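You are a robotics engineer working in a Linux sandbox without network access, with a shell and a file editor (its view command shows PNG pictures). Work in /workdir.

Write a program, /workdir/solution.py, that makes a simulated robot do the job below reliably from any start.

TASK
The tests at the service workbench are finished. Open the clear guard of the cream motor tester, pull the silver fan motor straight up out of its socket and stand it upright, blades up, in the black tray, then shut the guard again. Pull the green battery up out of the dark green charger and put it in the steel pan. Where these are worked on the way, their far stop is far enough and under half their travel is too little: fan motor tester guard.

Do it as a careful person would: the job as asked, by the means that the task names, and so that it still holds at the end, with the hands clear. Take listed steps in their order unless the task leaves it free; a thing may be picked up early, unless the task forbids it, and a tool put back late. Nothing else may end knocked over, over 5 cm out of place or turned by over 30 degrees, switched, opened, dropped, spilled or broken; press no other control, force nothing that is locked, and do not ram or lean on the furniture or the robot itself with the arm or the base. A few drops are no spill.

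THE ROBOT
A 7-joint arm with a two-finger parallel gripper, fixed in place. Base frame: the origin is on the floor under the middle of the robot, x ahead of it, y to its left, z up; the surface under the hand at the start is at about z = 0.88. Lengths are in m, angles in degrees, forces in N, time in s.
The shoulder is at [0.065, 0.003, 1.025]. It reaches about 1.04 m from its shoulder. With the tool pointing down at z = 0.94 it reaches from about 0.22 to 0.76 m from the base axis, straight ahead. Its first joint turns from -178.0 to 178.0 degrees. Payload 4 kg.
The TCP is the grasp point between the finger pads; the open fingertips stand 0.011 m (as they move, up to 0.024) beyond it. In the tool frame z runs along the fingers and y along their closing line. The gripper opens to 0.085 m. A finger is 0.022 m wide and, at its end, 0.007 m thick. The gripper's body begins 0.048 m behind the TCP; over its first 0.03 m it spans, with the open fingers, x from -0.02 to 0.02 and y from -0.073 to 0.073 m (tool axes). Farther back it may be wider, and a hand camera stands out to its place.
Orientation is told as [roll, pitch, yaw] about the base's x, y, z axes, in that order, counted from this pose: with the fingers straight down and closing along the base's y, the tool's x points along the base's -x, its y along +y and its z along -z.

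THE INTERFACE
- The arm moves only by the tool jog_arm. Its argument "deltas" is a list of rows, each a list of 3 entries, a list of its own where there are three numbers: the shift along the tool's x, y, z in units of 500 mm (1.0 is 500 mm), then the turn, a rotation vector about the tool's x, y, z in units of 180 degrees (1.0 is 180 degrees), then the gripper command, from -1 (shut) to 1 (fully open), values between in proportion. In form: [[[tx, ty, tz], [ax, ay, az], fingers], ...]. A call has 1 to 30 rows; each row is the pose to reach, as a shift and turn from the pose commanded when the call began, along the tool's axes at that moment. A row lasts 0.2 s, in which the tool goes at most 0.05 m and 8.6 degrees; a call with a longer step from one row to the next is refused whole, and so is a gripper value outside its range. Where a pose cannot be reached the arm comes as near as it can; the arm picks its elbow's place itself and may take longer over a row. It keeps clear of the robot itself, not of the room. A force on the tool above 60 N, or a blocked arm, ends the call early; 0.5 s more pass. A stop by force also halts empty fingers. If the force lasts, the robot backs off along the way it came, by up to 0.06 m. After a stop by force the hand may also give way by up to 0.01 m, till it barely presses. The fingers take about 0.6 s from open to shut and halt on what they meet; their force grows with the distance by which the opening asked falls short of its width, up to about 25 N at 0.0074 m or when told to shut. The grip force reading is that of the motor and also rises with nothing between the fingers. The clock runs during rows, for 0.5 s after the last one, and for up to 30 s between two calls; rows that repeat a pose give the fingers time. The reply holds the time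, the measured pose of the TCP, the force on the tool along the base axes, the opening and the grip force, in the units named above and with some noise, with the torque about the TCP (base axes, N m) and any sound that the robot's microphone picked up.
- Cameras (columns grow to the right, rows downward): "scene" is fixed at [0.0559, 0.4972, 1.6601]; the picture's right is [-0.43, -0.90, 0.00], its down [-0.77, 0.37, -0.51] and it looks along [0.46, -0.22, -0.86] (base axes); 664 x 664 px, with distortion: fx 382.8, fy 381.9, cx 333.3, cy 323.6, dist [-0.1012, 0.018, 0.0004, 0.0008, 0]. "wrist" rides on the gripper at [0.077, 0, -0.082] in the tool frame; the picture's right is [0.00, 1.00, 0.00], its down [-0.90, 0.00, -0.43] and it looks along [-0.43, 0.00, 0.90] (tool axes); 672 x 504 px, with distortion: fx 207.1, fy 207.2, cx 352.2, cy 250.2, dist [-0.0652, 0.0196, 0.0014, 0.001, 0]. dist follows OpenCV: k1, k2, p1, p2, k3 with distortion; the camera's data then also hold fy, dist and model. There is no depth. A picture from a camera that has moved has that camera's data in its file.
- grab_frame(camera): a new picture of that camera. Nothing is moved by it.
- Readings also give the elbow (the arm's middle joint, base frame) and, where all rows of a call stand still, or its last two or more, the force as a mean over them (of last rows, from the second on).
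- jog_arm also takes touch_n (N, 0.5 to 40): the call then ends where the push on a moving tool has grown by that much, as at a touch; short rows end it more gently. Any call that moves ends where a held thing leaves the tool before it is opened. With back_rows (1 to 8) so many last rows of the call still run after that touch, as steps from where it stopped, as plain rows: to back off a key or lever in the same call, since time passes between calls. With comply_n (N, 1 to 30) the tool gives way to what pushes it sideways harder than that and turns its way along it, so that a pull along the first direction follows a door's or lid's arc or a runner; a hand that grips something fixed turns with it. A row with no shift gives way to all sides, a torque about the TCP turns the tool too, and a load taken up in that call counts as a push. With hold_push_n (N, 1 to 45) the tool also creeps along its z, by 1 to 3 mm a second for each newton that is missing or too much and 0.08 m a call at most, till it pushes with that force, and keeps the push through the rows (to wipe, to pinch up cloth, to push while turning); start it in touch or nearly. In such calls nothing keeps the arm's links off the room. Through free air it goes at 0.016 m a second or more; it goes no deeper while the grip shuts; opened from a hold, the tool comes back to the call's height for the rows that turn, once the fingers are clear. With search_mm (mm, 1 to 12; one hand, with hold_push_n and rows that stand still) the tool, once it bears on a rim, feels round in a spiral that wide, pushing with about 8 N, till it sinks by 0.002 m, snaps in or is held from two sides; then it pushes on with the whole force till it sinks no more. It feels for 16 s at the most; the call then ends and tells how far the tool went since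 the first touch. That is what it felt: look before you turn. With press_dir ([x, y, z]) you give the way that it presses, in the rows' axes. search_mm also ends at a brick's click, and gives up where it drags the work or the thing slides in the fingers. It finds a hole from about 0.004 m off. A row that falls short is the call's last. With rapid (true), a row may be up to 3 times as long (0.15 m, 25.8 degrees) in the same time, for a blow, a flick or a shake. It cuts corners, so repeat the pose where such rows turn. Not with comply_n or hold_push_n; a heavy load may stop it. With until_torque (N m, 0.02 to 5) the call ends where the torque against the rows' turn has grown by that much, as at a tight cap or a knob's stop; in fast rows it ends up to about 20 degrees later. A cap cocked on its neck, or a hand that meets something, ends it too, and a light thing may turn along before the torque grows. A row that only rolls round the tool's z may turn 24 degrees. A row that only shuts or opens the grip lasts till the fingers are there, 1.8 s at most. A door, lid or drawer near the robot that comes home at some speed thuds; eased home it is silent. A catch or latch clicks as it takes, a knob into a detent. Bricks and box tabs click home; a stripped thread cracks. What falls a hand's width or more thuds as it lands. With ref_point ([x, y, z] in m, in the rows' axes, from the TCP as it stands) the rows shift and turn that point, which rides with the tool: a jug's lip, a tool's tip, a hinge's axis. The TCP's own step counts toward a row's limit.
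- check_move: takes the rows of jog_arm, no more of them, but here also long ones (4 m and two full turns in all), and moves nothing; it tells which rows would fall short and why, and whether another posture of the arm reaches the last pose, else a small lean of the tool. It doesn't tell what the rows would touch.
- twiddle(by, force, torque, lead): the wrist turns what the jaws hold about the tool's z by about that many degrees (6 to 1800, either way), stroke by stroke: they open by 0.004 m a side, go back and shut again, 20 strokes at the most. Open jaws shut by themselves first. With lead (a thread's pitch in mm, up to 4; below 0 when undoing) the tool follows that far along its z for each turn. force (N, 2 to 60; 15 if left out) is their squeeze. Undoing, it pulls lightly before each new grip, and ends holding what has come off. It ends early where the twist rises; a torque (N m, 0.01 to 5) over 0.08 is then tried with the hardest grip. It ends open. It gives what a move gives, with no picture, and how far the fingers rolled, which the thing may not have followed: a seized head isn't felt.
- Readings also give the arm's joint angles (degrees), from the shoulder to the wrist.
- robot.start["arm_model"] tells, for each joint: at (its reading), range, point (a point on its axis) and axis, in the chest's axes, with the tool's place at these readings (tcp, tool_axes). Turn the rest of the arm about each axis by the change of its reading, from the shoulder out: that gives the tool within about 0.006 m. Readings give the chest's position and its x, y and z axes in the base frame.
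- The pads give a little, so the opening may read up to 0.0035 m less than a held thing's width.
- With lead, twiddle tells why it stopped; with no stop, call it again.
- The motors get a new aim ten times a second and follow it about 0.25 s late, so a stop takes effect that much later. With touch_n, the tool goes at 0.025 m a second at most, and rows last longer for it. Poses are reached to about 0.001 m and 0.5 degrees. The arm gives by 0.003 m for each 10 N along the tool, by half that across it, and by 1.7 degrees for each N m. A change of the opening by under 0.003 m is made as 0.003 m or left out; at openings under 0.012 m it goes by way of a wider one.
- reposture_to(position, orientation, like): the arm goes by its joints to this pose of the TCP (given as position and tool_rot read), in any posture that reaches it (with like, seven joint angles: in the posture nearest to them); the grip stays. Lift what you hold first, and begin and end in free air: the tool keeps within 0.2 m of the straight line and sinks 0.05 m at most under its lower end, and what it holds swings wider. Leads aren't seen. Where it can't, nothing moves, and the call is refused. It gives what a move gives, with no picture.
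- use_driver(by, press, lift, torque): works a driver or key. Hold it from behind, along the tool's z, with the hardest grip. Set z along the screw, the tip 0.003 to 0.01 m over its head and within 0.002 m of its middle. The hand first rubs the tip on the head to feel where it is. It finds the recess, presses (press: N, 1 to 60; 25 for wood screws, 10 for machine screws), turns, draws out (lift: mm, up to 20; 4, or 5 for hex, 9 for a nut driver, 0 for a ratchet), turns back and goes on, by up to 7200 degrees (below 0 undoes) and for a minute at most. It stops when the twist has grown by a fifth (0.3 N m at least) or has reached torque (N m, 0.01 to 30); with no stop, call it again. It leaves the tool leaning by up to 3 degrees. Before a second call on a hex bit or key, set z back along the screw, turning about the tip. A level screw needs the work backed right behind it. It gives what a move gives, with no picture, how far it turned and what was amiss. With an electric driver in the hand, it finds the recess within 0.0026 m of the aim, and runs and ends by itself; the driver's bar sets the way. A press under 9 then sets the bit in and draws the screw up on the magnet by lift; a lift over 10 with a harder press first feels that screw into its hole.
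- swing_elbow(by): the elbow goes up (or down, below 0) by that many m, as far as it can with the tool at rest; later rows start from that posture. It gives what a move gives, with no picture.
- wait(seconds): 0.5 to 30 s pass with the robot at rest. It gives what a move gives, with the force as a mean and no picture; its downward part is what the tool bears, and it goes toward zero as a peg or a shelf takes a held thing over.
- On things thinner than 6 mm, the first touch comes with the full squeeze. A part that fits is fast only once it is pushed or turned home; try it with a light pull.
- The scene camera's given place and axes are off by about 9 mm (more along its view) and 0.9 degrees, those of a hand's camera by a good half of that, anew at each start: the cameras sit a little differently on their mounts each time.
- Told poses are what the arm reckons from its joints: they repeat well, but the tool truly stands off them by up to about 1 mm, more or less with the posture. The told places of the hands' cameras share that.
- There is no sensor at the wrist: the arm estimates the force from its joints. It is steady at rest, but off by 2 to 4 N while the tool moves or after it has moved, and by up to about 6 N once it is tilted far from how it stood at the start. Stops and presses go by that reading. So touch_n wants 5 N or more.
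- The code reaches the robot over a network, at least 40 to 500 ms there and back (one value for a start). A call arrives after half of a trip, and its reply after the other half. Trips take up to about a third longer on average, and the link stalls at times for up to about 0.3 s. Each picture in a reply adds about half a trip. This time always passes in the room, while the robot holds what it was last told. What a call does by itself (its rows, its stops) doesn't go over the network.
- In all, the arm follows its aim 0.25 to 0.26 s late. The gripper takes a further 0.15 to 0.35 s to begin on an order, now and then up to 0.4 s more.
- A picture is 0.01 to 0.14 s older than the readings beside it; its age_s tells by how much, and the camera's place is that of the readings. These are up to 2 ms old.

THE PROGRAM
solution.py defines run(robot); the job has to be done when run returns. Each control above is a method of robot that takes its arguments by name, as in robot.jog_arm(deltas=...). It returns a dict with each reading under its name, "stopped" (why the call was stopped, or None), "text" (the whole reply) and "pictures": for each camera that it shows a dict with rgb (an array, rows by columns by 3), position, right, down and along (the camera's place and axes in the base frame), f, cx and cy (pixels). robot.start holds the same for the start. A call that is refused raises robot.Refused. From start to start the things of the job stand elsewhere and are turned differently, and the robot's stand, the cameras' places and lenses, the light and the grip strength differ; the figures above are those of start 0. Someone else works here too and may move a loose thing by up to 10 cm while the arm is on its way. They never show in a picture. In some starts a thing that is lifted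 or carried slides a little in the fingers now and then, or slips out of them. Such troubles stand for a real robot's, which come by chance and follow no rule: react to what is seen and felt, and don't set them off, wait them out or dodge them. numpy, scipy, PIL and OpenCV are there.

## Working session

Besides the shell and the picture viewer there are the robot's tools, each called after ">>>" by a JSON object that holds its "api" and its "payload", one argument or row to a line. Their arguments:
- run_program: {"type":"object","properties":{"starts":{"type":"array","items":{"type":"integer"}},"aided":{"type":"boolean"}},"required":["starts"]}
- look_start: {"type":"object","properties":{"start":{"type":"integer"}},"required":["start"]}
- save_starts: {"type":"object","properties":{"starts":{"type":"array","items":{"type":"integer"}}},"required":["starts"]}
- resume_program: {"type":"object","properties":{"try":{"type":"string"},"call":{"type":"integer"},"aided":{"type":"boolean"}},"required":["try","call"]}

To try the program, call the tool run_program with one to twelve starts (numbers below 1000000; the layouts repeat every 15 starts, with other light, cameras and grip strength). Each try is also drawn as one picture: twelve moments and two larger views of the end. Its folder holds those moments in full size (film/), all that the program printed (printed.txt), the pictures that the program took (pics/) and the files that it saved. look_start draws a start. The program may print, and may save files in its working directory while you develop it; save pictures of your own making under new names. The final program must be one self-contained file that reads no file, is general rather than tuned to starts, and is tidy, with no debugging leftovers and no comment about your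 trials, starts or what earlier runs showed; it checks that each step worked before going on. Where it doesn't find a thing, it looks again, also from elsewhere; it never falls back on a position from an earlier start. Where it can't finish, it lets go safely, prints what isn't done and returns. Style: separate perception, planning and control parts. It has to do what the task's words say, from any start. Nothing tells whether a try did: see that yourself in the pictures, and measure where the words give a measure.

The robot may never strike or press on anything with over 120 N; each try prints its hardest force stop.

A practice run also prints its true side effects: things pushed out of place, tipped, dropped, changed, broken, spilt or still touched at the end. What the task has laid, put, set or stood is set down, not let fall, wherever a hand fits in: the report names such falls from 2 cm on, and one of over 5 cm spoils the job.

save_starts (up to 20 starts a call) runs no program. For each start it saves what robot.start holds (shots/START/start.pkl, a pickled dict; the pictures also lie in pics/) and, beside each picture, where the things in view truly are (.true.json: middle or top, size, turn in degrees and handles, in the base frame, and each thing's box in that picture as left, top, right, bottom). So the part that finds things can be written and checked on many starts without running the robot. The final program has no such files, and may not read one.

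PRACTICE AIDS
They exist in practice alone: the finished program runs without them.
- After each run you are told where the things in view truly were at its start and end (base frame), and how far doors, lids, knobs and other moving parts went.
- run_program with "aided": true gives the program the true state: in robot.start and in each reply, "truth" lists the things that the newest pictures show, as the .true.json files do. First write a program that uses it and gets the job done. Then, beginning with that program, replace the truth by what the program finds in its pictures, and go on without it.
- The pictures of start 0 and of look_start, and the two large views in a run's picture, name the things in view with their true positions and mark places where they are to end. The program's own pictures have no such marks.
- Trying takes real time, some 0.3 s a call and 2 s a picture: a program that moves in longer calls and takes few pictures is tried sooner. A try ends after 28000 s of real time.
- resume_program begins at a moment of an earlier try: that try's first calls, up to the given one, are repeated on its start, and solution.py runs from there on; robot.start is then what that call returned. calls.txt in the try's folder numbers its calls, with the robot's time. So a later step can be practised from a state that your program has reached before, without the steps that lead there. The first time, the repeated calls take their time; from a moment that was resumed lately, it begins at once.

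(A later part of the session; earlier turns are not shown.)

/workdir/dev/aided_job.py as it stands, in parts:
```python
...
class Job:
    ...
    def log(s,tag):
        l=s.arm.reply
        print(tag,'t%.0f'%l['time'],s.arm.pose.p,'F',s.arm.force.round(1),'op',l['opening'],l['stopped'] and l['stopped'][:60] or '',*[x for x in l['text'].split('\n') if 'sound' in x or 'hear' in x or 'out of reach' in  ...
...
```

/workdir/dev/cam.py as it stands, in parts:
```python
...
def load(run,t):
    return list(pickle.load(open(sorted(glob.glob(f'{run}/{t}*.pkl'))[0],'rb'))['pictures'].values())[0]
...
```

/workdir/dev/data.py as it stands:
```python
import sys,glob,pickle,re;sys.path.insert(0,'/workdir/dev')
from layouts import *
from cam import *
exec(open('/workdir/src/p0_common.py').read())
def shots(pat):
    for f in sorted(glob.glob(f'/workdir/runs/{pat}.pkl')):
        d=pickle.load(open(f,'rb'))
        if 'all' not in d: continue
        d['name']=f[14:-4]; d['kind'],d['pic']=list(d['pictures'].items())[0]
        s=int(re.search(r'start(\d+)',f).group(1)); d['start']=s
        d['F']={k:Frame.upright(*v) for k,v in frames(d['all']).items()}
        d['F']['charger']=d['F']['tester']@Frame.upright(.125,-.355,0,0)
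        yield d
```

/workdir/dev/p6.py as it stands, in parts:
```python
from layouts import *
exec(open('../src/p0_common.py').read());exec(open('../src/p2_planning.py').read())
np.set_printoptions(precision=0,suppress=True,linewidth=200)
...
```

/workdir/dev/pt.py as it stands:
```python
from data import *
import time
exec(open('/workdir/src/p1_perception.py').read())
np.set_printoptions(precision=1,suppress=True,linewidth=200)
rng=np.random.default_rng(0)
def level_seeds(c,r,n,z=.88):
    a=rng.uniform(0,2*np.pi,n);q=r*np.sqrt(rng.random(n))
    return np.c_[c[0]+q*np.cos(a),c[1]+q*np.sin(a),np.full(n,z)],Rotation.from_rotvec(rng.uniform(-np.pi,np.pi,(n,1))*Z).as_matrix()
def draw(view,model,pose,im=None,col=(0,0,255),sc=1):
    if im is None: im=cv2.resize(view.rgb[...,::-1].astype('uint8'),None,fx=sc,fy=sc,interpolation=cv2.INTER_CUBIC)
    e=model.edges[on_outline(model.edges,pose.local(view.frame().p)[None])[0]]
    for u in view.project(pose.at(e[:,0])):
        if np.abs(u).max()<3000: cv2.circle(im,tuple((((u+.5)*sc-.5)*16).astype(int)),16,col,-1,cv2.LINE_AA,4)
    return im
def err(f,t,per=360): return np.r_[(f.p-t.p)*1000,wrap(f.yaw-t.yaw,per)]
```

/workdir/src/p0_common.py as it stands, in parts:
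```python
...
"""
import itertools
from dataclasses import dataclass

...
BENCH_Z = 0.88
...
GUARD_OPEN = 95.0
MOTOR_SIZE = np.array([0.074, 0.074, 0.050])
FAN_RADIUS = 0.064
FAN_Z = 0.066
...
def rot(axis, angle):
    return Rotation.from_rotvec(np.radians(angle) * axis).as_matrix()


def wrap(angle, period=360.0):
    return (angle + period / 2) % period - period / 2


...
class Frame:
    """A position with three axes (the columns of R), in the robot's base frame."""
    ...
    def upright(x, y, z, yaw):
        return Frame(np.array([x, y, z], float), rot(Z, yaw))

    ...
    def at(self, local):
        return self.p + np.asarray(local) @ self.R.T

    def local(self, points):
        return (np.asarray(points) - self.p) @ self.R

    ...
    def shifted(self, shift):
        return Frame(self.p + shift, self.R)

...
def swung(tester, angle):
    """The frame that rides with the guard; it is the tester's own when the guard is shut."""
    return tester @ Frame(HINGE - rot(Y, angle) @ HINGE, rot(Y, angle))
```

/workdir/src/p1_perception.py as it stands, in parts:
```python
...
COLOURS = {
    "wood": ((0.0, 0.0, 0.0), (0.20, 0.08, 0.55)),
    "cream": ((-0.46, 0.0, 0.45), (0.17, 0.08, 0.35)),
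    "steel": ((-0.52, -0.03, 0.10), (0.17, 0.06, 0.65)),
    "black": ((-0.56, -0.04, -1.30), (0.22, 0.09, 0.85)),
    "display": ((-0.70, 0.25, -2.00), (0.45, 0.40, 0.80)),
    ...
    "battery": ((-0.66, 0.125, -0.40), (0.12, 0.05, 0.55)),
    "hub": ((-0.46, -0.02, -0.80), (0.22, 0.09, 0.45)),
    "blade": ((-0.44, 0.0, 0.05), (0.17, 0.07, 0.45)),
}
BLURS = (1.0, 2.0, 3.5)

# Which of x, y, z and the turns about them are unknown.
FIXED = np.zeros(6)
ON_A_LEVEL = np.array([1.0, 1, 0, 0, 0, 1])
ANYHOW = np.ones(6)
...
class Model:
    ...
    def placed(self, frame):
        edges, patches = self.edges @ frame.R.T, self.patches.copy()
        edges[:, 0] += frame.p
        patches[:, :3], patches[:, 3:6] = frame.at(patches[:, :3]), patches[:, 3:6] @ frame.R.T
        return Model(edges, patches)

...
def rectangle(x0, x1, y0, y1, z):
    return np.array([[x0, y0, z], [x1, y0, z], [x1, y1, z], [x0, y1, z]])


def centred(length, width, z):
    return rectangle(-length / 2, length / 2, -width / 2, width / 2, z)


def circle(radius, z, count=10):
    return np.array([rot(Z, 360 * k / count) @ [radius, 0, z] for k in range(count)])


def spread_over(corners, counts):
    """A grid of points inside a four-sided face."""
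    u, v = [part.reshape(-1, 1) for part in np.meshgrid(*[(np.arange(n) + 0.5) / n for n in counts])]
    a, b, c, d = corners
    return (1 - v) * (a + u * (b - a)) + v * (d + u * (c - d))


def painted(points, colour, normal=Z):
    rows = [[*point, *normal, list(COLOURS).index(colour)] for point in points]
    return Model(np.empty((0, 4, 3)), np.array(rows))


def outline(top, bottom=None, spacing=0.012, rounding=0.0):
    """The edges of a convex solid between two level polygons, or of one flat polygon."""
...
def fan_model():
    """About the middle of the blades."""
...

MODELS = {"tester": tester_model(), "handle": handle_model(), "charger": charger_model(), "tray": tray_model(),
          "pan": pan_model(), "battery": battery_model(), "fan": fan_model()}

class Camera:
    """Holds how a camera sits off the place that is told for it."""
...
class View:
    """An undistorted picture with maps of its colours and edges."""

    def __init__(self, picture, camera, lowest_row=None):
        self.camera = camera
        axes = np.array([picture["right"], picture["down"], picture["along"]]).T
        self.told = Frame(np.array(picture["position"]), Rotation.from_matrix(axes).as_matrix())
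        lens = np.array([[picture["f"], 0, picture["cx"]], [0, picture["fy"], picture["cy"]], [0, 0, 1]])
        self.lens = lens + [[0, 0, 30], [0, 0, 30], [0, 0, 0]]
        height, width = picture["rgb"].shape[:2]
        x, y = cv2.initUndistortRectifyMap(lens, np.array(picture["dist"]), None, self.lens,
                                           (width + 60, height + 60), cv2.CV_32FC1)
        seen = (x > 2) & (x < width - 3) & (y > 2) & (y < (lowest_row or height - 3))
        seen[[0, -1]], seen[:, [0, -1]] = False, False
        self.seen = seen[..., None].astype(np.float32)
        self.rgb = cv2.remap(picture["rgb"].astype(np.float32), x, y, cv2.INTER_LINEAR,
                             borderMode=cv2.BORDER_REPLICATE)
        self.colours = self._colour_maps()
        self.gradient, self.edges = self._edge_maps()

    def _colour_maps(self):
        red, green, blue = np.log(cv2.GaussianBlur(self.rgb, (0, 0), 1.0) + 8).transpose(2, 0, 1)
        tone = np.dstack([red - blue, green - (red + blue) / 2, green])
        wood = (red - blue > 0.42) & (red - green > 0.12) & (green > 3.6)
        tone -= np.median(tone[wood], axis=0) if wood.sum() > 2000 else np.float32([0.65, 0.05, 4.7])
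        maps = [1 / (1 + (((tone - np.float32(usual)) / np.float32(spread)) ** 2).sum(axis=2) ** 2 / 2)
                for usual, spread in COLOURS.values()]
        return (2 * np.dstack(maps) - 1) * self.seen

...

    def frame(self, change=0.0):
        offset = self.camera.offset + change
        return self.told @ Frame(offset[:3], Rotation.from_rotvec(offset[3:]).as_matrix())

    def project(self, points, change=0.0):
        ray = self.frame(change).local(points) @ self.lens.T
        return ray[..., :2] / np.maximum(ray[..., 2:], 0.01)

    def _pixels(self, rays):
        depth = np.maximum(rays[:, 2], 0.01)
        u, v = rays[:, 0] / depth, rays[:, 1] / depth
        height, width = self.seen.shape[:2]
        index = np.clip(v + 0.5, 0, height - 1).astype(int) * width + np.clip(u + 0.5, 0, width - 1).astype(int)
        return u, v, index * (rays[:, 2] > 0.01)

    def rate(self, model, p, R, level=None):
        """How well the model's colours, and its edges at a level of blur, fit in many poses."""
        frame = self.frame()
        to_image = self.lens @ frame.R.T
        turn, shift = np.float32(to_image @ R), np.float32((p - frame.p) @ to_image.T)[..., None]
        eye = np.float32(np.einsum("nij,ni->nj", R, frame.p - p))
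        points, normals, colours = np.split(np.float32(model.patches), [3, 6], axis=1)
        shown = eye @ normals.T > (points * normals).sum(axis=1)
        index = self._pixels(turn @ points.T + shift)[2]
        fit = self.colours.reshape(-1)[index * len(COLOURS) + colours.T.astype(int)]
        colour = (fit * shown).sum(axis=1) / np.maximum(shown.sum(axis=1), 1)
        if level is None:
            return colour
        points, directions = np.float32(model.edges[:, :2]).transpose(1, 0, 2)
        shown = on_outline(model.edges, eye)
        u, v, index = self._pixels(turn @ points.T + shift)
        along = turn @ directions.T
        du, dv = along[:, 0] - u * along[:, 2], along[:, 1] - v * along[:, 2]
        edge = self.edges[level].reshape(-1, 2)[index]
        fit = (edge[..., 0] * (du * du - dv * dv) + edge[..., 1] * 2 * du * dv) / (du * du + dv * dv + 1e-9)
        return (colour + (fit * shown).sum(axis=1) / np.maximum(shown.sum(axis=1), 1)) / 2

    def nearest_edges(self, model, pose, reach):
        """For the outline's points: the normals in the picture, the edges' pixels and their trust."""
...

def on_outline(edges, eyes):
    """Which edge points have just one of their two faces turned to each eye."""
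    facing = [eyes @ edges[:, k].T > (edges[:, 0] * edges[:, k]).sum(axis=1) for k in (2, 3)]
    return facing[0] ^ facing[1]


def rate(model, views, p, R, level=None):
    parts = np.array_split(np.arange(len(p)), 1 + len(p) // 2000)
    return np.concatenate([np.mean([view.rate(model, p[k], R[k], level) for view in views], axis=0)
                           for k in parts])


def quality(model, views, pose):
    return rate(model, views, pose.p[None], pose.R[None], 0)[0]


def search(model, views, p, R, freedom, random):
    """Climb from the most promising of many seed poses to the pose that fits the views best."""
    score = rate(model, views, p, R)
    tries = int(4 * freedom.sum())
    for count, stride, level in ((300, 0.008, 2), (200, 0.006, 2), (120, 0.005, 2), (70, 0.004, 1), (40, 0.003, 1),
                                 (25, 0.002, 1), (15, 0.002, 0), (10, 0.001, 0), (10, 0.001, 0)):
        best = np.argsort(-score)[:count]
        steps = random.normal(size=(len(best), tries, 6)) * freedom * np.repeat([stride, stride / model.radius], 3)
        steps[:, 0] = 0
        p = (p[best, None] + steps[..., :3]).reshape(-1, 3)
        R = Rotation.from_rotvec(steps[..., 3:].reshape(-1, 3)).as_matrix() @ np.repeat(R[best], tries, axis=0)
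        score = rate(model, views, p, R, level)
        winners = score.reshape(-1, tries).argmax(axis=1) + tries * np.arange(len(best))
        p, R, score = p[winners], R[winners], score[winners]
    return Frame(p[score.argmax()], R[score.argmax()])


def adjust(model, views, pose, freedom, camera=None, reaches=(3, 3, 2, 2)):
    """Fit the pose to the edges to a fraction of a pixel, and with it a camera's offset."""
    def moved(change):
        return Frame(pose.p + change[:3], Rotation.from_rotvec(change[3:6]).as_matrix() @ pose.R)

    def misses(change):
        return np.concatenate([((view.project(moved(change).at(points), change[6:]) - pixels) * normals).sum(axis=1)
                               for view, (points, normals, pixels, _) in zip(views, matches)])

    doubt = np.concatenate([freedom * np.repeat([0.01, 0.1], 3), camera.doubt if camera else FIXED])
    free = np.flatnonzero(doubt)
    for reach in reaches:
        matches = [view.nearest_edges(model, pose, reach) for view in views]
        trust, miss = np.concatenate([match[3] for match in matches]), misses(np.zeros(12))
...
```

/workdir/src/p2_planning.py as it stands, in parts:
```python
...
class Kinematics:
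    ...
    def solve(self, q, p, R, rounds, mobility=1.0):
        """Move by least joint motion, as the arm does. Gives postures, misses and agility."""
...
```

```bash
cd /workdir && python - <<'EOF'
s=open('src/p1_perception.py').read()
a=s.index('def rate(model, views')
s=s[:a]+'''def rate(model, views, p, R, level=None):
    parts = np.array_split(np.arange(len(p)), 1 + len(p) // 2000)
    return np.concatenate([np.mean([view.rate(model, p[k], R[k], level) for view in views], axis=0)
                           for k in parts])


def quality(model, views, pose):
    """How well the part of the model that is in sight fits; more than 0.5 is a good fit."""
    in_sight = np.mean([view.in_sight(pose.at(model.edges[:, 0])) for view in views])
    return rate(model, views, pose.p[None], pose.R[None], 0)[0] / max(in_sight, 0.5)


def best_of(model, views, poses):
    p, R = np.array([f.p for f in poses]), np.array([f.R for f in poses])
    return int(np.argmax(rate(model, views, p, R, 0) + rate(model, views, p, R, 1)))


def search(model, views, p, R, freedom, random):
    """Climb from the most promising of many seed poses to the pose that fits the views best."""
    best = np.argsort(-rate(model, views, p, R))[:len(p) // 8]
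    p, R = p[best], R[best]
    score = rate(model, views, p, R, 2)
    tries = int(4 * freedom.sum())
    for count, stride, level in ((300, 0.008, 2), (200, 0.006, 2), (120, 0.005, 2), (70, 0.004, 1), (40, 0.003, 1),
                                 (25, 0.002, 1), (15, 0.002, 0), (10, 0.001, 0), (10, 0.001, 0)):
        best = np.argsort(-score)[:count]
        steps = random.normal(size=(len(best), tries, 6)) * freedom * np.repeat([stride, stride / model.radius], 3)
        steps[:, 0] = 0
        p = (p[best, None] + steps[..., :3]).reshape(-1, 3)
        R = Rotation.from_rotvec(steps[..., 3:].reshape(-1, 3)).as_matrix() @ np.repeat(R[best], tries, axis=0)
        score = rate(model, views, p, R, level)
        winners = score.reshape(-1, tries).argmax(axis=1) + tries * np.arange(len(best))
        p, R, score = p[winners], R[winners], score[winners]
    return Frame(p[score.argmax()], R[score.argmax()])


def fit(views, matches, pose, freedom, camera, tolerance):
    """One robust least-squares step for a pose, and for a camera's offset, towards matched pixels."""
    def moved(change):
        return Frame(pose.p + change[:3], Rotation.from_rotvec(change[3:6]).as_matrix() @ pose.R)

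    def misses(change):
        return np.concatenate([((view.project(moved(change).at(points), change[6:]) - pixels) * normals).sum(axis=1)
                               for view, (points, normals, pixels, _) in zip(views, matches)])

    doubt = np.concatenate([freedom * np.repeat([0.01, 0.1], 3), camera.doubt if camera else FIXED])
    free = np.flatnonzero(doubt)
    trust, miss = np.concatenate([match[3] for match in matches]), misses(np.zeros(12))
    slopes = np.array([(misses(1e-5 * np.eye(12)[k]) - miss) / 1e-5 for k in free]).T * doubt[free]
    so_far = np.concatenate([FIXED, camera.offset if camera else FIXED])[free] / doubt[free]
    step = np.zeros(len(free))
    for _ in range(4):
        weights = trust / (1 + ((miss + slopes @ step) / tolerance) ** 2)
        step = -np.linalg.solve(slopes.T * weights @ slopes + np.eye(len(free)), slopes.T * weights @ miss + so_far)
    change = np.zeros(12)
    change[free] = step * doubt[free]
    if camera:
        camera.offset += change[6:]
    return moved(change)


def adjust(model, views, pose, freedom, camera=None):
    """Fit the pose to the edges to a fraction of a pixel, and with it a camera's offset."""
    for reach in (4, 3, 2, 2):
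        pose = fit(views, [view.nearest_edges(model, pose, reach) for view in views], pose, freedom, camera, reach / 3)
    return pose


def reconcile(model, views, sightings, pose, freedom):
    """Shift the camera, and the pose, until the pose looks in each view as it was sighted there."""
    points = np.repeat(model.edges[::8, 0], 2, axis=0)
    normals, trust = np.tile(np.eye(2), (len(points) // 2, 1)), np.full(len(points), 0.1)
    matches = [(points, normals, view.project(seen.at(points)), trust) for view, seen in zip(views, sightings)]
    for _ in range(2):
        pose = fit(views, matches, pose, freedom, views[0].camera, 20.0)
    return pose


class Eyes:
    """Takes pictures and finds the things in them. What is not found is given as None."""

    def __init__(self, robot):
        self.robot = robot
        self.hand_camera, self.scene_camera = Camera(0.005, 0.5), Camera(0.009, 0.9)
        self.random = np.random.default_rng(0)

    def hand_view(self, hidden=()):
        picture = self.robot.grab_frame(camera="wrist")["pictures"]["wrist"]
        return View(picture, self.hand_camera, hidden, FINGERTIP_ROW)

    def scene_view(self, hidden=()):
        return View(self.robot.grab_frame(camera="scene")["pictures"]["scene"], self.scene_camera, hidden)

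    def _seeds(self, centre, radius, heights, count):
        """Upright poses scattered over a disc and a range of heights."""
        bearing, yaw = self.random.uniform(-np.pi, np.pi, (2, count))
        distance = radius * np.sqrt(self.random.random(count))
        p = np.c_[centre[0] + distance * np.cos(bearing), centre[1] + distance * np.sin(bearing),
                  self.random.uniform(*heights, count)]
        return p, Rotation.from_rotvec(yaw[:, None] * Z).as_matrix()

    def _best(self, name, views, seeds, freedom, leniency=0.0):
        model = MODELS[name]
        pose = adjust(model, views, search(model, views, *seeds, freedom, self.random), freedom)
        self.q = quality(model, views, pose); self.raw = pose
        return pose if quality(model, views, pose) > LEAST_QUALITY[name] - leniency else None

    def find_level(self, name, views, centre, radius, height=BENCH_Z, leniency=0.0):
        """A thing that stands level at a known height."""
        seeds = self._seeds(centre, radius, (height, height), int(10000 + 150000 * radius ** 2))
        return self._best(name, views, seeds, ON_A_LEVEL, leniency)

    def find_loose(self, name, views, centre, radius):
        """A thing that may lie in any way, on the bench or on another thing."""
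        p, R = self._seeds(centre, radius, (BENCH_Z + 0.02, BENCH_Z + 0.14), int(60000 + 2e6 * radius ** 2))
        tilts = self._seeds(Z, 1.0, (0, 0), len(p))[0] * self.random.choice([0.3, 1.8], (len(p), 1))
        return self._best(name, views, (p, Rotation.from_rotvec(tilts).as_matrix() @ R), ANYHOW)

    def find_near(self, name, views, pose, spread):
        """A thing that is about at the pose, but may be turned about its own z."""
        p, spin = self._seeds(pose.p, spread, pose.p[2] + np.array([-spread, spread]), 20000)
        tilts = Rotation.from_rotvec(self.random.normal(size=p.shape) * spread * 6).as_matrix()
        return self._best(name, views, (p, tilts @ pose.R @ spin), ANYHOW)

    def motor_under(self, fan, views):
        """The motor's pose; its body turns freely under the fan."""
        poses = [fan @ Frame.upright(0, 0, -FAN_Z, yaw) for yaw in np.arange(0, 90, 1.0)]
        return poses[best_of(MODELS["motor"], views, poses)]

    def guard_angle(self, views, tester):
        angles = np.arange(-3, GUARD_OPEN + 3, 0.25)
        angle = angles[best_of(MODELS["handle"], views, [swung(tester, angle) for angle in angles])]
        self.q = quality(MODELS["handle"], views, swung(tester, angle))
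        return angle if quality(MODELS["handle"], views, swung(tester, angle)) > LEAST_QUALITY["handle"] else None

    def calibrate_hand(self, views, tester):
        """Correct the hand camera from views of the tester from several sides; gives its pose."""
        sightings = [self.find_level("tester", [view], tester.p, 0.05, leniency=0.1) for view in views]
        if not all(sightings):
            return None
        model = MODELS["tester"] + MODELS["handle"]
        tester = reconcile(model, views, sightings, sightings[0], ON_A_LEVEL)
        return adjust(model, views, tester, ON_A_LEVEL, self.hand_camera)

    def calibrate_scene(self, view, things):
        """Correct the scene camera from the things that the hand camera has measured."""
        sighting = self.find_level("tester", [view], things["tester"].p, 0.06)
        if sighting:
            reconcile(MODELS["tester"], [view], [sighting], things["tester"], FIXED)
            models = [MODELS[name].placed(pose) for name, pose in things.items()]
            adjust(sum(models[1:], models[0]), [view], Frame.upright(0, 0, 0, 0), FIXED, self.scene_camera)
        return sighting is not None
'''
s=s.replace('''    def __init__(self, picture, camera, lowest_row=None):''','''    def __init__(self, picture, camera, hidden=(), lowest_row=None):''')
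s=s.replace('''    """An undistorted picture with maps of its colours and edges."""''','''    """An undistorted picture with maps of its colours and edges; hidden balls are left out of it."""''')
s=s.replace('''        self.seen = seen[..., None].astype(np.float32)
''','''        self.seen = seen[..., None].astype(np.float32)
        for ball in hidden:
            self._hide(ball)
''')
s=s.replace('''    def _colour_maps(self):''','''    def _hide(self, ball):
        pixels = self.project(ball[:3] + ball[3] * UNIT_BALL)
        cv2.fillConvexPoly(self.seen, cv2.convexHull(np.int32(np.clip(pixels, -4000, 4000))), 0)

    def _colour_maps(self):''')
s=s.replace('''    def rate(self, model, p, R, level=None):''','''    def in_sight(self, points):
        """The share of the points that the picture shows."""
        rays = self.frame().local(points) @ self.lens.T
        return self.seen.reshape(-1)[self._pixels(rays)[2]].mean()

    def rate(self, model, p, R, level=None):''')
s=s.replace('''MODELS = {"tester"''','''def motor_model():
    """The body under the fan."""
    top = centred(*MOTOR_SIZE[:2] - 0.003, MOTOR_SIZE[2] - 0.002)
    return (outline(top, top * [1, 1, 0.05], 0.006, 0.006) + outline(top * [0.96, 0.96, 1], spacing=0.008, rounding=0.006)
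            + painted(spread_over(top, (4, 4)), "blade"))


UNIT_BALL = np.vstack([circle(np.sqrt(1 - z * z), z) for z in np.linspace(-0.9, 0.9, 5)])
LEAST_QUALITY = {"tester": 0.5, "handle": 0.4, "charger": 0.42, "tray": 0.48, "pan": 0.55, "battery": 0.45, "fan": 0.5}
MODELS = {"tester"''')
s=s.replace('''"fan": fan_model()}''','''"fan": fan_model(), "motor": motor_model()}''')
s=s.replace('''BLURS = (1.0, 2.0, 3.5)
''','''BLURS = (1.0, 2.0, 3.5)
FINGERTIP_ROW = 280
''')
s=s.replace('"blade": ((-0.44, 0.0, 0.05), (0.17, 0.07, 0.45))','"blade": ((-0.46, 0.0, -0.05), (0.22, 0.08, 1.00))').replace('"hub": ((-0.46, -0.02, -0.80), (0.22, 0.09, 0.45))','"hub": ((-0.50, -0.02, -0.90), (0.25, 0.10, 0.70))')
open('src/p1_perception.py','w').write(s)
EOF
cd dev; sed -i 's/return View(d\[.pic.\],cam,280 if hide else None)/return View(d["pic"],cam,(),280 if hide else None)/' t2.py
cat > u.py <<'EOF'
from pt import *
RUNS=['015_start0','013_start1','017_start2','013_start3','017_start4','017_start5','013_start6','017_start7','017_start8','017_start9']
C=pickle.load(open('/workdir/dev/cams.pk','rb'));C={k.split('start')[1]:v for k,v in C.items()}
def eyes(run,cal=True):
    e=Eyes(None)
    if cal:e.hand_camera.offset=C[run.split('start')[1]].copy()
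    return e
def views(e,run,*tags,row=280):
    D=[d for t in tags for d in list(shots(f'{run}/*{t}'))[:1]];return D,[View(d['pic'],e.hand_camera,(),row) if d['kind']=='wrist' else View(d['pic'],e.scene_camera) for d in D]
def tilt(f): return np.degrees(np.arccos(np.clip(f.R[2,2],-1,1)))
def crop(v,models,c,size=.11,n=330):
    u=v.project(c);r=v.lens[0,0]*size/np.linalg.norm(v.told.p-c);k=2*r/n
    im=cv2.warpAffine(v.rgb[...,::-1].astype('uint8'),np.array([[k,0,u[0]-r],[0,k,u[1]-r]]),(n,n),flags=cv2.INTER_CUBIC|cv2.WARP_INVERSE_MAP)
    for m,f in models:
        m=MODELS[m];e=m.edges[on_outline(m.edges,f.local(v.frame().p)[None])[0]]
        for w in v.project(f.at(e[:,0])):
            if np.abs(w).max()<3000: cv2.circle(im,tuple(((w-u+r)/k*16).astype(int)),18,(0,0,255),-1,cv2.LINE_AA,4)
    return im
def sheet(ims,n=4):
    ims=list(ims)
    while len(ims)%n: ims.append(ims[0]*0)
    cv2.imwrite('/workdir/dev/v.png',np.vstack([np.hstack(ims[i:i+n]) for i in range(0,len(ims),n)]))
EOF
cat > u1.py <<'EOF'
from u import *
for run in RUNS+['009_start0','015_start6']:
    e=eyes(run);o=[];t0=time.time()
    for tags in(('motor_hi','motor_pre'),('motor_left','motor_done') if run!='009_start0' else ('motor_up','fail')):
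        D,V=views(e,run,*tags)
        if not D: continue
        t=D[-1]['all']['fan motor'];e.find_loose('fan',V,t['centre'],.12);f=e.raw;m=e.motor_under(f,V)
        o.append('%d q%.2f %s tilt %.0f/%.0f yaw %.0f'%(len(V),e.q,(m.at([0,0,.029])-t['centre'])*1000,tilt(f),t.get('tilt',0),wrap(m.yaw-t['yaw'],90)))
    D,V=views(e,run,'05_guard');T=D[0]['F']['tester'];a=e.guard_angle(V,T);o.append('guard %s q%.2f'%(a,e.q))
    D,V=views(e,run,'2?_guard')
    if D: a=e.guard_angle(V,T);o.append('%s q%.2f'%(a,e.q))
    print(run,' | '.join(o),'%.0fs'%(time.time()-t0))
EOF
python u1.py
```

```text
015_start0 2 q0.82 [0.9 0.8 1.7] tilt 1/1 yaw -4 | 1 q0.33 [157.1  59.1 -80.3] tilt 96/30 yaw -13 | guard 94.25 q0.87 | 0.25 q0.55 2s
013_start1 2 q0.83 [-1.  -0.4  0.7] tilt 1/1 yaw -1 | 1 q0.92 [  -2.3 -103.2  100. ] tilt 82/0 yaw 10 | guard 94.25 q0.85 | -1.0 q0.69 2s
017_start2 2 q0.81 [ 1.6 -1.1 -0.9] tilt 1/1 yaw -2 | 2 q0.42 [  81.9 -116.1   16.1] tilt 94/0 yaw -23 | guard 94.25 q0.79 | -0.5 q0.76 3s
013_start3 2 q0.82 [ 1.1 -0.4 -0. ] tilt 1/1 yaw -8 | 1 q0.44 [117.3 -10.7  60.1] tilt 81/0 yaw -7 | guard 94.5 q0.79 | -0.25 q0.74 2s
017_start4 2 q0.82 [-0.1 -0.5  0.8] tilt 1/1 yaw -0 | 2 q0.85 [ 0.7 -0.6 -0.1] tilt 0/0 yaw -3 | guard 94.5 q0.75 | -0.25 q0.61 2s
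017_start5 2 q0.81 [-0.6  0.9  1. ] tilt 1/1 yaw -0 | 2 q0.85 [-0.9  0.2  0.2] tilt 0/0 yaw -2 | guard 94.5 q0.78 | -0.25 q0.55 2s
013_start6 2 q0.83 [1.5 0.2 0.7] tilt 1/1 yaw -0 | 1 q0.42 [ -6.1 -92.8  93.5] tilt 63/0 yaw -38 | guard 94.5 q0.86 | 1.0 q0.65 2s
017_start7 2 q0.82 [ 0.4 -0.9  0.6] tilt 1/1 yaw 1 | 2 q0.86 [ 0.5 -1.   0.7] tilt 0/0 yaw -3 | guard 94.75 q0.88 | 0.0 q0.81 2s
017_start8 2 q0.80 [ 0.  -0.3  0.9] tilt 1/1 yaw 2 | 2 q0.64 [-0.4  0.1  0.8] tilt 0/0 yaw 6 | guard 94.5 q0.77 | -0.25 q0.71 2s
017_start9 2 q0.82 [ 0.6 -0.2  1.7] tilt 1/1 yaw -0 | 2 q0.86 [ 1.1 -0.   1.6] tilt 0/0 yaw -0 | guard 94.25 q0.83 | -0.25 q0.67 2s
009_start0 2 q0.83 [0.8 0.2 1.9] tilt 0/1 yaw -5 | 2 q0.61 [98.1 41.  -1.4] tilt 123/4 yaw 25 | guard 94.25 q0.85 2s
015_start6 2 q0.82 [1.5 0.3 0.8] tilt 1/1 yaw -7 | 1 q0.52 [ -17.7 -115.8   90. ] tilt 58/67 yaw -24 | guard 94.5 q0.85 | 1.0 q0.60 2s
```

```bash
cd /workdir/dev && cat > u2.py <<'EOF'
from u import *
ims=[]
for run,tags in(('017_start2',('motor_left','motor_done')),('017_start8',('motor_left','motor_done')),('013_start3',('motor_done',)),('013_start6',('motor_done',)),('013_start1',('motor_done',)),('009_start0',('fail',)),('015_start6',('motor_done',)),('015_start0',('motor_done',)),('013_start3',('motor_hi','motor_pre'))):
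    e=eyes(run);D,V=views(e,run,*tags);t=D[-1]['all']['fan motor'];m=D[-1]['F']['motor']
    e.find_near('fan',V,m.shifted(.066*Z),.015);f=e.raw;m=e.motor_under(f,V)
    c=[v.rate(MODELS['fan'],f.p[None],f.R[None])[0] for v in V]
    print(run,'q%.2f'%e.q,np.array(c)*100,(m.at([0,0,.029])-t['centre'])*1000,'tilt %.0f/%.0f yaw %.0f'%(tilt(f),t.get('tilt',0),wrap(m.yaw-t['yaw'],90)))
    ims+=[crop(v,[('fan',f),('motor',m)],np.array(t['centre'])) for v in V]
sheet(ims)
EOF
python u2.py
```

```text
017_start2 q0.50 [-6.9 50.1] [ 0.8  0.2 -0.5] tilt 0/0 yaw -1
017_start8 q0.64 [38.4 60.9] [-0.4  0.1  0.8] tilt 0/0 yaw 6
013_start3 q0.90 [78.7] [-1.5  0.6  5. ] tilt 2/0 yaw -10
013_start6 q0.89 [69.6] [1.7 1.9 4. ] tilt 0/0 yaw -21
013_start1 q0.82 [68.9] [-0.1 -0.6  1.3] tilt 1/0 yaw -26
009_start0 q0.83 [97.9] [2.  0.5 1.9] tilt 5/4 yaw 13
015_start6 q0.02 [0.] [-16.5 -10.6 -10.7] tilt 13/67 yaw -42
015_start0 q0.52 [65.5] [ 1.4 11.2 16.7] tilt 55/30 yaw -21
013_start3 q0.83 [93.9 97.2] [ 1.1 -0.4 -0.1] tilt 1/1 yaw -8
```

View /workdir/dev/v.png

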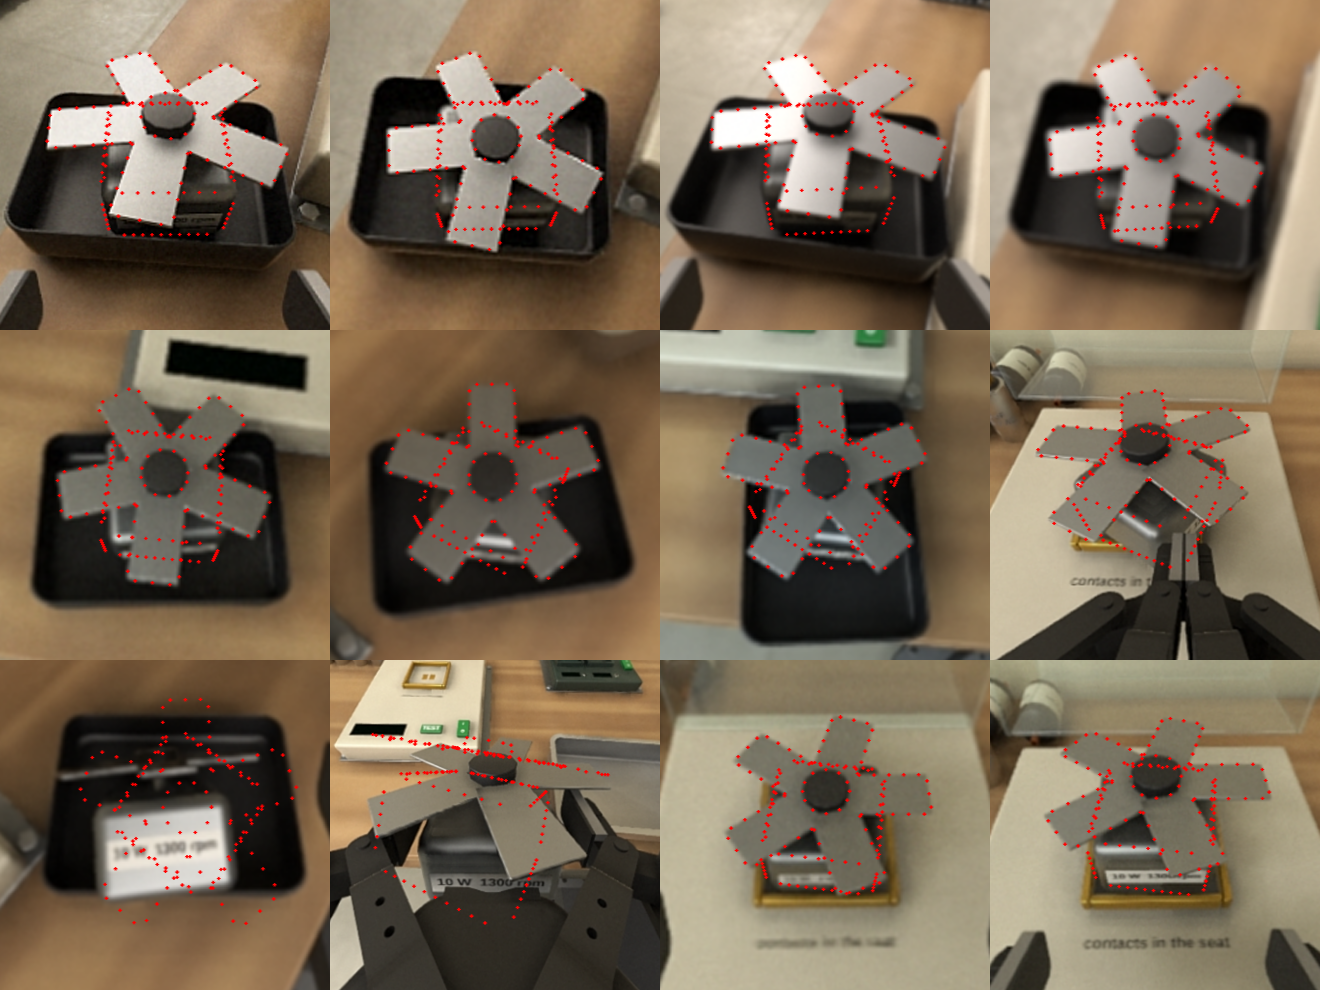

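```bash
cd /workdir/dev && cat > u3.py <<'EOF'
from u import *
out=[]
for run in RUNS+['009_start0']:
  for tags in(('motor_hi',),('motor_pre',),('motor_left',),('motor_done',),('05_guard',),('fail',),('motor_over',)):
    if run=='015_start0' and tags[0] in('motor_left','motor_done'): continue
    e=eyes(run);D,V=views(e,run,*tags)
    if not D or (tags[0]=='fail' and run!='009_start0'): continue
    t=D[-1]['all']['fan motor'];m=D[-1]['F']['motor'];v=V[0]
    e.find_near('fan',V,m.shifted(.066*Z),.008);f=e.raw
    r,g,b=np.log(cv2.GaussianBlur(v.rgb,(0,0),1.)+8).transpose(2,0,1);tone=np.dstack([r-b,g-(r+b)/2,g]);wood=(r-b>.42)&(r-g>.12)&(g>3.6);tone-=np.median(tone[wood],0)
    P=MODELS['fan'].patches;u=v.project(f.at(P[:,:3])).round().astype(int);T=tone[u[:,1],u[:,0]]
    if tags[0] in('motor_left','motor_done','motor_over'):print(run[4:],tags[0][6:],'q%.2f'%e.q,'hub',(np.median(T[:10],0)*100).round(),'blade',(np.median(T[10:],0)*100).round())
    out.append((run,tags[0],f.p,f.R,t['yaw']))
pickle.dump(out,open('fans.pk','wb'))
EOF
python u3.py
```

```text
start0 over q0.84 hub [-38.  -2. -82.] blade [-38.  -2.  -6.]
start1 done q0.83 hub [-51.  -4. -78.] blade [-51.  -3.  -3.]
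start1 over q0.89 hub [-48.  -3. -75.] blade [-46.  -3.   4.]
start2 left q0.36 hub [ -37.   -3. -127.] blade [-55.  -5.  33.]
start2 done q0.63 hub [-52.  -4. -34.] blade [-56.  -4.  49.]
start2 over q0.35 hub [-48.  -5.  14.] blade [-47.  -5.  55.]
start3 done q0.90 hub [-50.  -3. -78.] blade [-49.  -3.  -3.]
start3 over q0.90 hub [-48.  -4. -70.] blade [-47.  -2.   7.]
start4 left q0.84 hub [-42.  -3. -73.] blade [-40.  -1.   5.]
start4 done q0.86 hub [-47.  -3. -76.] blade [-46.  -2.  -1.]
start4 over q0.88 hub [-41.  -2. -79.] blade [-40.  -2.  -1.]
start5 left q0.85 hub [-46.  -4. -72.] blade [-45.  -2.   6.]
start5 done q0.85 hub [-47.  -3. -75.] blade [-48.  -3.   2.]
start5 over q0.91 hub [-44.  -3. -73.] blade [-42.  -1.   4.]
start6 done q0.89 hub [-48.  -4. -79.] blade [-47.  -3.  -7.]
start6 over q0.88 hub [-41.  -2. -77.] blade [-41.  -1.   5.]
start7 left q0.87 hub [-45.  -3. -78.] blade [-41.  -2.  -3.]
start7 done q0.85 hub [-47.  -3. -83.] blade [-48.  -3.  -8.]
start7 over q0.89 hub [-44.  -3. -76.] blade [-43.  -2.   2.]
start8 left q0.59 hub [-50.  -4. -12.] blade [-54.  -4.  54.]
start8 done q0.70 hub [-52.  -4. -46.] blade [-55.  -4.  36.]
start8 over q0.37 hub [-20.  -3.  22.] blade [-54.  -5.  30.]
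start9 left q0.84 hub [-46.  -3. -71.] blade [-45.  -2.   6.]
start9 done q0.88 hub [-46.  -3. -79.] blade [-46.  -2.  -5.]
start9 over q0.93 hub [-48.  -3. -67.] blade [-45.  -2.  11.]
```

```bash
cd /workdir && python - <<'EOF'
s=open('src/p1_perception.py').read()
s=s.replace('"blade": ((-0.46, 0.0, -0.05), (0.22, 0.08, 1.00))','"blade": ((-0.48, -0.03, 0.05), (0.22, 0.08, 0.90))').replace('"hub": ((-0.50, -0.02, -0.90), (0.25, 0.10, 0.70))','"hub": ((-0.47, -0.03, -0.65), (0.22, 0.09, 0.90))')
s=s.replace("[:len(p) // 8]","[:max(len(p) // 6, 20000)]")
s=s.replace('''        shown = eye @ normals.T > (points * normals).sum(axis=1)
''','''        shown = facing(model.patches, eye)
''').replace('''        points, normals, colours = np.split(np.float32(model.patches), [3, 6], axis=1)
''','''        points, colours = np.float32(model.patches[:, :3]), model.patches[:, 6].astype(int)
''').replace("index * len(COLOURS) + colours.T.astype(int)]","index * len(COLOURS) + colours]")
s=s.replace('''        shown = on_outline(model.edges, eye)
        u, v, index''','''        shown = on_outline(model.edges, eye) & shown.any(axis=1, keepdims=True)
        u, v, index''')
s=s.replace('''def on_outline(edges, eyes):''','''def facing(patches, eyes):
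    """Which patches each eye sees at more than a grazing angle."""
    heights = eyes @ patches[:, 3:6].T - (patches[:, :3] * patches[:, 3:6]).sum(axis=1)
    return heights > 0.3 * np.linalg.norm(eyes, axis=1, keepdims=True)


def on_outline(edges, eyes):''')
s=s.replace('''    facing = [eyes @ edges[:, k].T > (edges[:, 0] * edges[:, k]).sum(axis=1) for k in (2, 3)]
    return facing[0] ^ facing[1]''','''    first, second = (eyes @ edges[:, k].T > (edges[:, 0] * edges[:, k]).sum(axis=1) for k in (2, 3))
    return first ^ second''')
s=s.replace('''    def in_sight(self, points):
        """The share of the points that the picture shows."""
        rays = self.frame().local(points) @ self.lens.T
        return self.seen.reshape(-1)[self._pixels(rays)[2]].mean()
''','''    def in_sight(self, model, pose):
        """The share of the model that the picture shows."""
        rays = self.frame().local(pose.at(model.edges[:, 0])) @ self.lens.T
        share = self.seen.reshape(-1)[self._pixels(rays)[2]].mean()
        return share * facing(model.patches, pose.local(self.frame().p)[None]).any()
''').replace("view.in_sight(pose.at(model.edges[:, 0]))","view.in_sight(model, pose)")
# masks as convex solids
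s=s.replace('''    def __init__(self, picture, camera, hidden=(), lowest_row=None):''','''    def __init__(self, picture, camera, lowest_row=None):''')
s=s.replace('''; hidden balls are left out of it."""''','''."""''').replace('''        for ball in hidden:
            self._hide(ball)
''','')
s=s.replace('''    def _hide(self, ball):
        pixels = self.project(ball[:3] + ball[3] * UNIT_BALL)
        cv2.fillConvexPoly(self.seen, cv2.convexHull(np.int32(np.clip(pixels, -4000, 4000))), 0)

''','')
s=s.replace('''    def frame(self, change=0.0):''','''    def without(self, solids):
        """The same view with convex solids, each given by its corners, left out of it."""
        view = copy.copy(self)
        view.seen = self.seen.copy()
        for corners in solids:
            hull = cv2.convexHull(np.int32(np.clip(self.project(corners), -4000, 4000) + 0.5))
            cv2.fillConvexPoly(view.seen, hull, 0)
            cv2.polylines(view.seen, [hull], True, 0, 4)
        view.colours, view.gradient = self.colours * view.seen, self.gradient * view.seen[..., None]
        view.edges = [edges * view.seen for edges in self.edges]
        return view

    def frame(self, change=0.0):''')
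s=s.replace('''    def hand_view(self, hidden=()):
        picture = self.robot.grab_frame(camera="wrist")["pictures"]["wrist"]
        return View(picture, self.hand_camera, hidden, FINGERTIP_ROW)

    def scene_view(self, hidden=()):
        return View(self.robot.grab_frame(camera="scene")["pictures"]["scene"], self.scene_camera, hidden)
''','''    def hand_view(self):
        return View(self.robot.grab_frame(camera="wrist")["pictures"]["wrist"], self.hand_camera, FINGERTIP_ROW)

    def scene_view(self):
        return View(self.robot.grab_frame(camera="scene")["pictures"]["scene"], self.scene_camera)
''')
s=s.replace('''        poses = [fan @ Frame.upright(0, 0, -FAN_Z, yaw) for yaw in np.arange(0, 90, 1.0)]
        return poses[best_of(MODELS["motor"], views, poses)]''','''        blades = [fan.at(rectangle(0, FAN_RADIUS, -0.015, 0.015, 0) @ rot(Z, 72 * k)) for k in range(5)]
        poses = [fan @ Frame.upright(0, 0, -FAN_Z, yaw) for yaw in np.arange(0, 90, 1.0)]
        return poses[best_of(MODELS["motor"], [view.without(blades) for view in views], poses)]''')
open('src/p1_perception.py','w').write(s)
s=open('src/p0_common.py').read().replace("import itertools\n","import copy\nimport itertools\n");open('src/p0_common.py','w').write(s)
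EOF
cd dev; sed -i "s/e.hand_camera,(),row)/e.hand_camera,row)/" u.py; python u3.py | awk '{print $1,$2,$3}' | tr '\n' ';'; cat > u4.py <<'EOF'
from u import *
S=[]
for run,tag,p,R,yaw in pickle.load(open('fans.pk','rb')):
    if tag=='motor_over': continue
    e=eyes(run);D,V=views(e,run,tag);f=Frame(p,R)
    v=V[0].without([f.at(rectangle(0, FAN_RADIUS, -0.015, 0.015, 0) @ rot(Z, 72 * k)) for k in range(5)]);v.gradient=None;v.rgb=None;V=None
    P=[f@Frame.upright(0,0,-FAN_Z,y) for y in wrap(yaw-f.yaw,90)+np.arange(-45,45,1.)];pp,RR=np.array([x.p for x in P]),np.array([x.R for x in P])
    row=[]
    for sz,inner,zi in((.071,.068,.048),(.073,.068,.049),(.071,.064,.05),(.069,.068,.048),(.073,0,0),(.071,.072,.045),(.074,.066,.049)):
        top=centred(sz,sz,.048);M=outline(top,top*[1,1,.05],.004,.007)+painted(spread_over(top,(4,4)),'blade')
        if inner:M+=outline(centred(inner,inner,zi),spacing=.005,rounding=.007)
        row.append([v.rate(M,pp,RR,l)-v.rate(M,pp,RR)/2 for l in(0,1)])
    S.append((run,tag,np.array(row)))
pickle.dump(S,open('yaws.pk','wb'))
for tag in('motor_hi','motor_pre','05_guard','motor_left','motor_done','fail'):
    A=np.array([r for _,t,r in S if t==tag]);print(tag)
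    for k in range(A.shape[1]):print('  ',k,A[:,k,0].argmax(1)-45,A[:,k].sum(1).argmax(1)-45)
EOF
python u4.py
```

```text
start0 over q0.82;start1 done q0.83;start1 over q0.89;start2 left q0.62;start2 done q0.80;start2 over q0.52;start3 done q0.91;start3 over q0.90;start4 left q0.83;start4 done q0.87;start4 over q0.86;start5 left q0.85;start5 done q0.87;start5 over q0.90;start6 done q0.89;start6 over q0.86;start7 left q0.87;start7 done q0.86;start7 over q0.89;start8 left q0.79;start8 done q0.84;start8 over q0.73;start9 left q0.84;start9 done q0.88;start9 over q0.93;motor_hi
   0 [-2  2 -1 16 -1 -2  1 -3 -2 -3 -2] [-2  2 -1 16 -1 -2  1 -2 -2 -3 -2]
   1 [-4 -3 -3 -9 -1 -4 -2 -2 -2 -3 -4] [-4 -3 -3 -9 -1 -4 -2 -2 -2 -3 -3]
   2 [-4  1  0  1 -1  0  1  1 -1  1  0] [-4  2  0  1 -1  0  1  0 -1  1  0]
   3 [-2  2 -2 18 -3 -2  1 -2 -2 -3 -2] [-2  2 -2 16 -3 -2  1 -2 -2 -3 -2]
   4 [16 -3 -3 14 -3 -4 -2 -3 -4 -3 13] [16 -3 -3 14 -3 -4 -2 -3 -4 -3 13]
   5 [-4 15 -4  0 -1 -2 -1 -1 -1  1 -3] [-2  1 -4  0 -1 -2  5 -1 -1 -4 -3]
   6 [-3 -2  3 -3 -2 -2 -3 -2 -3 -2 -3] [-3 -2  3 -3 -2 -2 -3 -2 -3 -2 -3]
motor_pre
   0 [-2  1 -1 -6 -2  1  1  1  3 -1  0] [-2  1  1 -5  1  1  1  1  3 -1  0]
   1 [-1  2  0  1  1  2 -1  1  2  1  0] [-1  2  0  1  1  1 -1  0  1  1  0]
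   2 [-2 -4 -1 -2 -1  1  0  1  3 -1  1] [ 0 -4 -1 -4 -1  1  0  1  3 -1  1]
   3 [-7 -5  4 -5 -5  0 -3  5 -3 -5 -5] [ 3 -5  4 -5  1  0 -1  3 -3 -5 -5]
   4 [-1  2  0  1  1  2 -1  2  2  1  0] [-1  2  0  0  1  1 -1  0  2  1  0]
   5 [ 0  0  0 -2 -2  0 -1  1  0 -1  1] [ 1  1  0 -6 -2  0  0  1  3 -1  1]
   6 [ 2  2 -3 -1  3  3  2 -4  1  1  2] [ 0  2 -1 -1  2  3  2 -4  1  1  0]
05_guard
   0 [-2 -5 -7 14 -5 -1  0  3 -5 -1 -2] [-2 -5 -7 14 -5 -1  0  3 -5 -1 -2]
   1 [-2  2 -6 -2 -6  1  1  1 -6  2 -3] [-2  2 -6 -2 -6  2  1  1 -6  2 -2]
   2 [26 -5 -4 27  3 -5  0  4 -5  3  4] [26 -5 -4 14  3 -5  0  4 -5  3 -1]
   3 [24 -6  3 25  1  1 -1  1  1  3 -3] [28 -6  3 26  1  1 -1  1  1  3 -3]
   4 [24  2 -5 12 -6 -5  1  2 -6 -5 24] [14  2 -5 12 -6 -5  1  2 -6 -5 -3]
   5 [ 0 -1 -7 14 -7 -5 -3 -2 -2  5  4] [ 0 -1 -7 14  0 -4 -3 -2 -2  5  4]
   6 [13 -4  6  6  2  6 -1  3 -6  5 -3] [13 -4  6 -2  2  6 -1  3 -6 -2 -3]
motor_left
   0 [-1 -6 -3 -5  3 -1] [-1 -4 -3 -5  3 -1]
   1 [ 1 -5 -4 -2  5  1] [ 1 -5 -5 -2  5  1]
   2 [-1 -1 -3 -2  2 -1] [-1 -5 -3 -2  2 -1]
   3 [-1 -6 -3 -5  3 -6] [-2 -4 -3 -5  3 -4]
   4 [ 1 -2 -4 -1  6  1] [ 1 -2 -5 -1  4  1]
   5 [-1 -2 -2 -2  2  0] [-1 -2 -2 -2  2  0]
   6 [-5 -3 -6  0  6  4] [-4 -2 -6  0  6 -4]
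motor_done
   0 [ 12  -1 -13  -1  -5   6  -2   2   2] [ 12  -1 -13  -1  -5   6  -2  -2   2]
   1 [ 8  3 -4  1 -1  5 -1 -1  3] [ 8  2 -4  1 -1  5 -1 -1  3]
   2 [12 -6 -3 -1  2  9 -2 -3 -1] [ 11  -6 -13  -1  -9   9  -2  -3  -1]
   3 [ 12  -1  -8  -8 -11   9  -2  -3  -5] [ 12  -3  -4  -8 -11   9  -2  -3  -5]
   4 [ 8  3 -5  1  5  5 -1 -1  3] [10 -4 -5  1  5  5 -1 -4  3]
   5 [11 -1 -7 -1  2  8 -1 -2 -2] [11 -1 -7 -1  2  8 -2 -2 -2]
   6 [11 -4 -6  1 -1  5 -2 -5  3] [11 -4 -6  1  5  6 -2 -5  3]
fail
   0 [2] [2]
   1 [6] [6]
   2 [2] [2]
   3 [2] [2]
   4 [7] [10]
   5 [2] [2]
   6 [7] [7]
```

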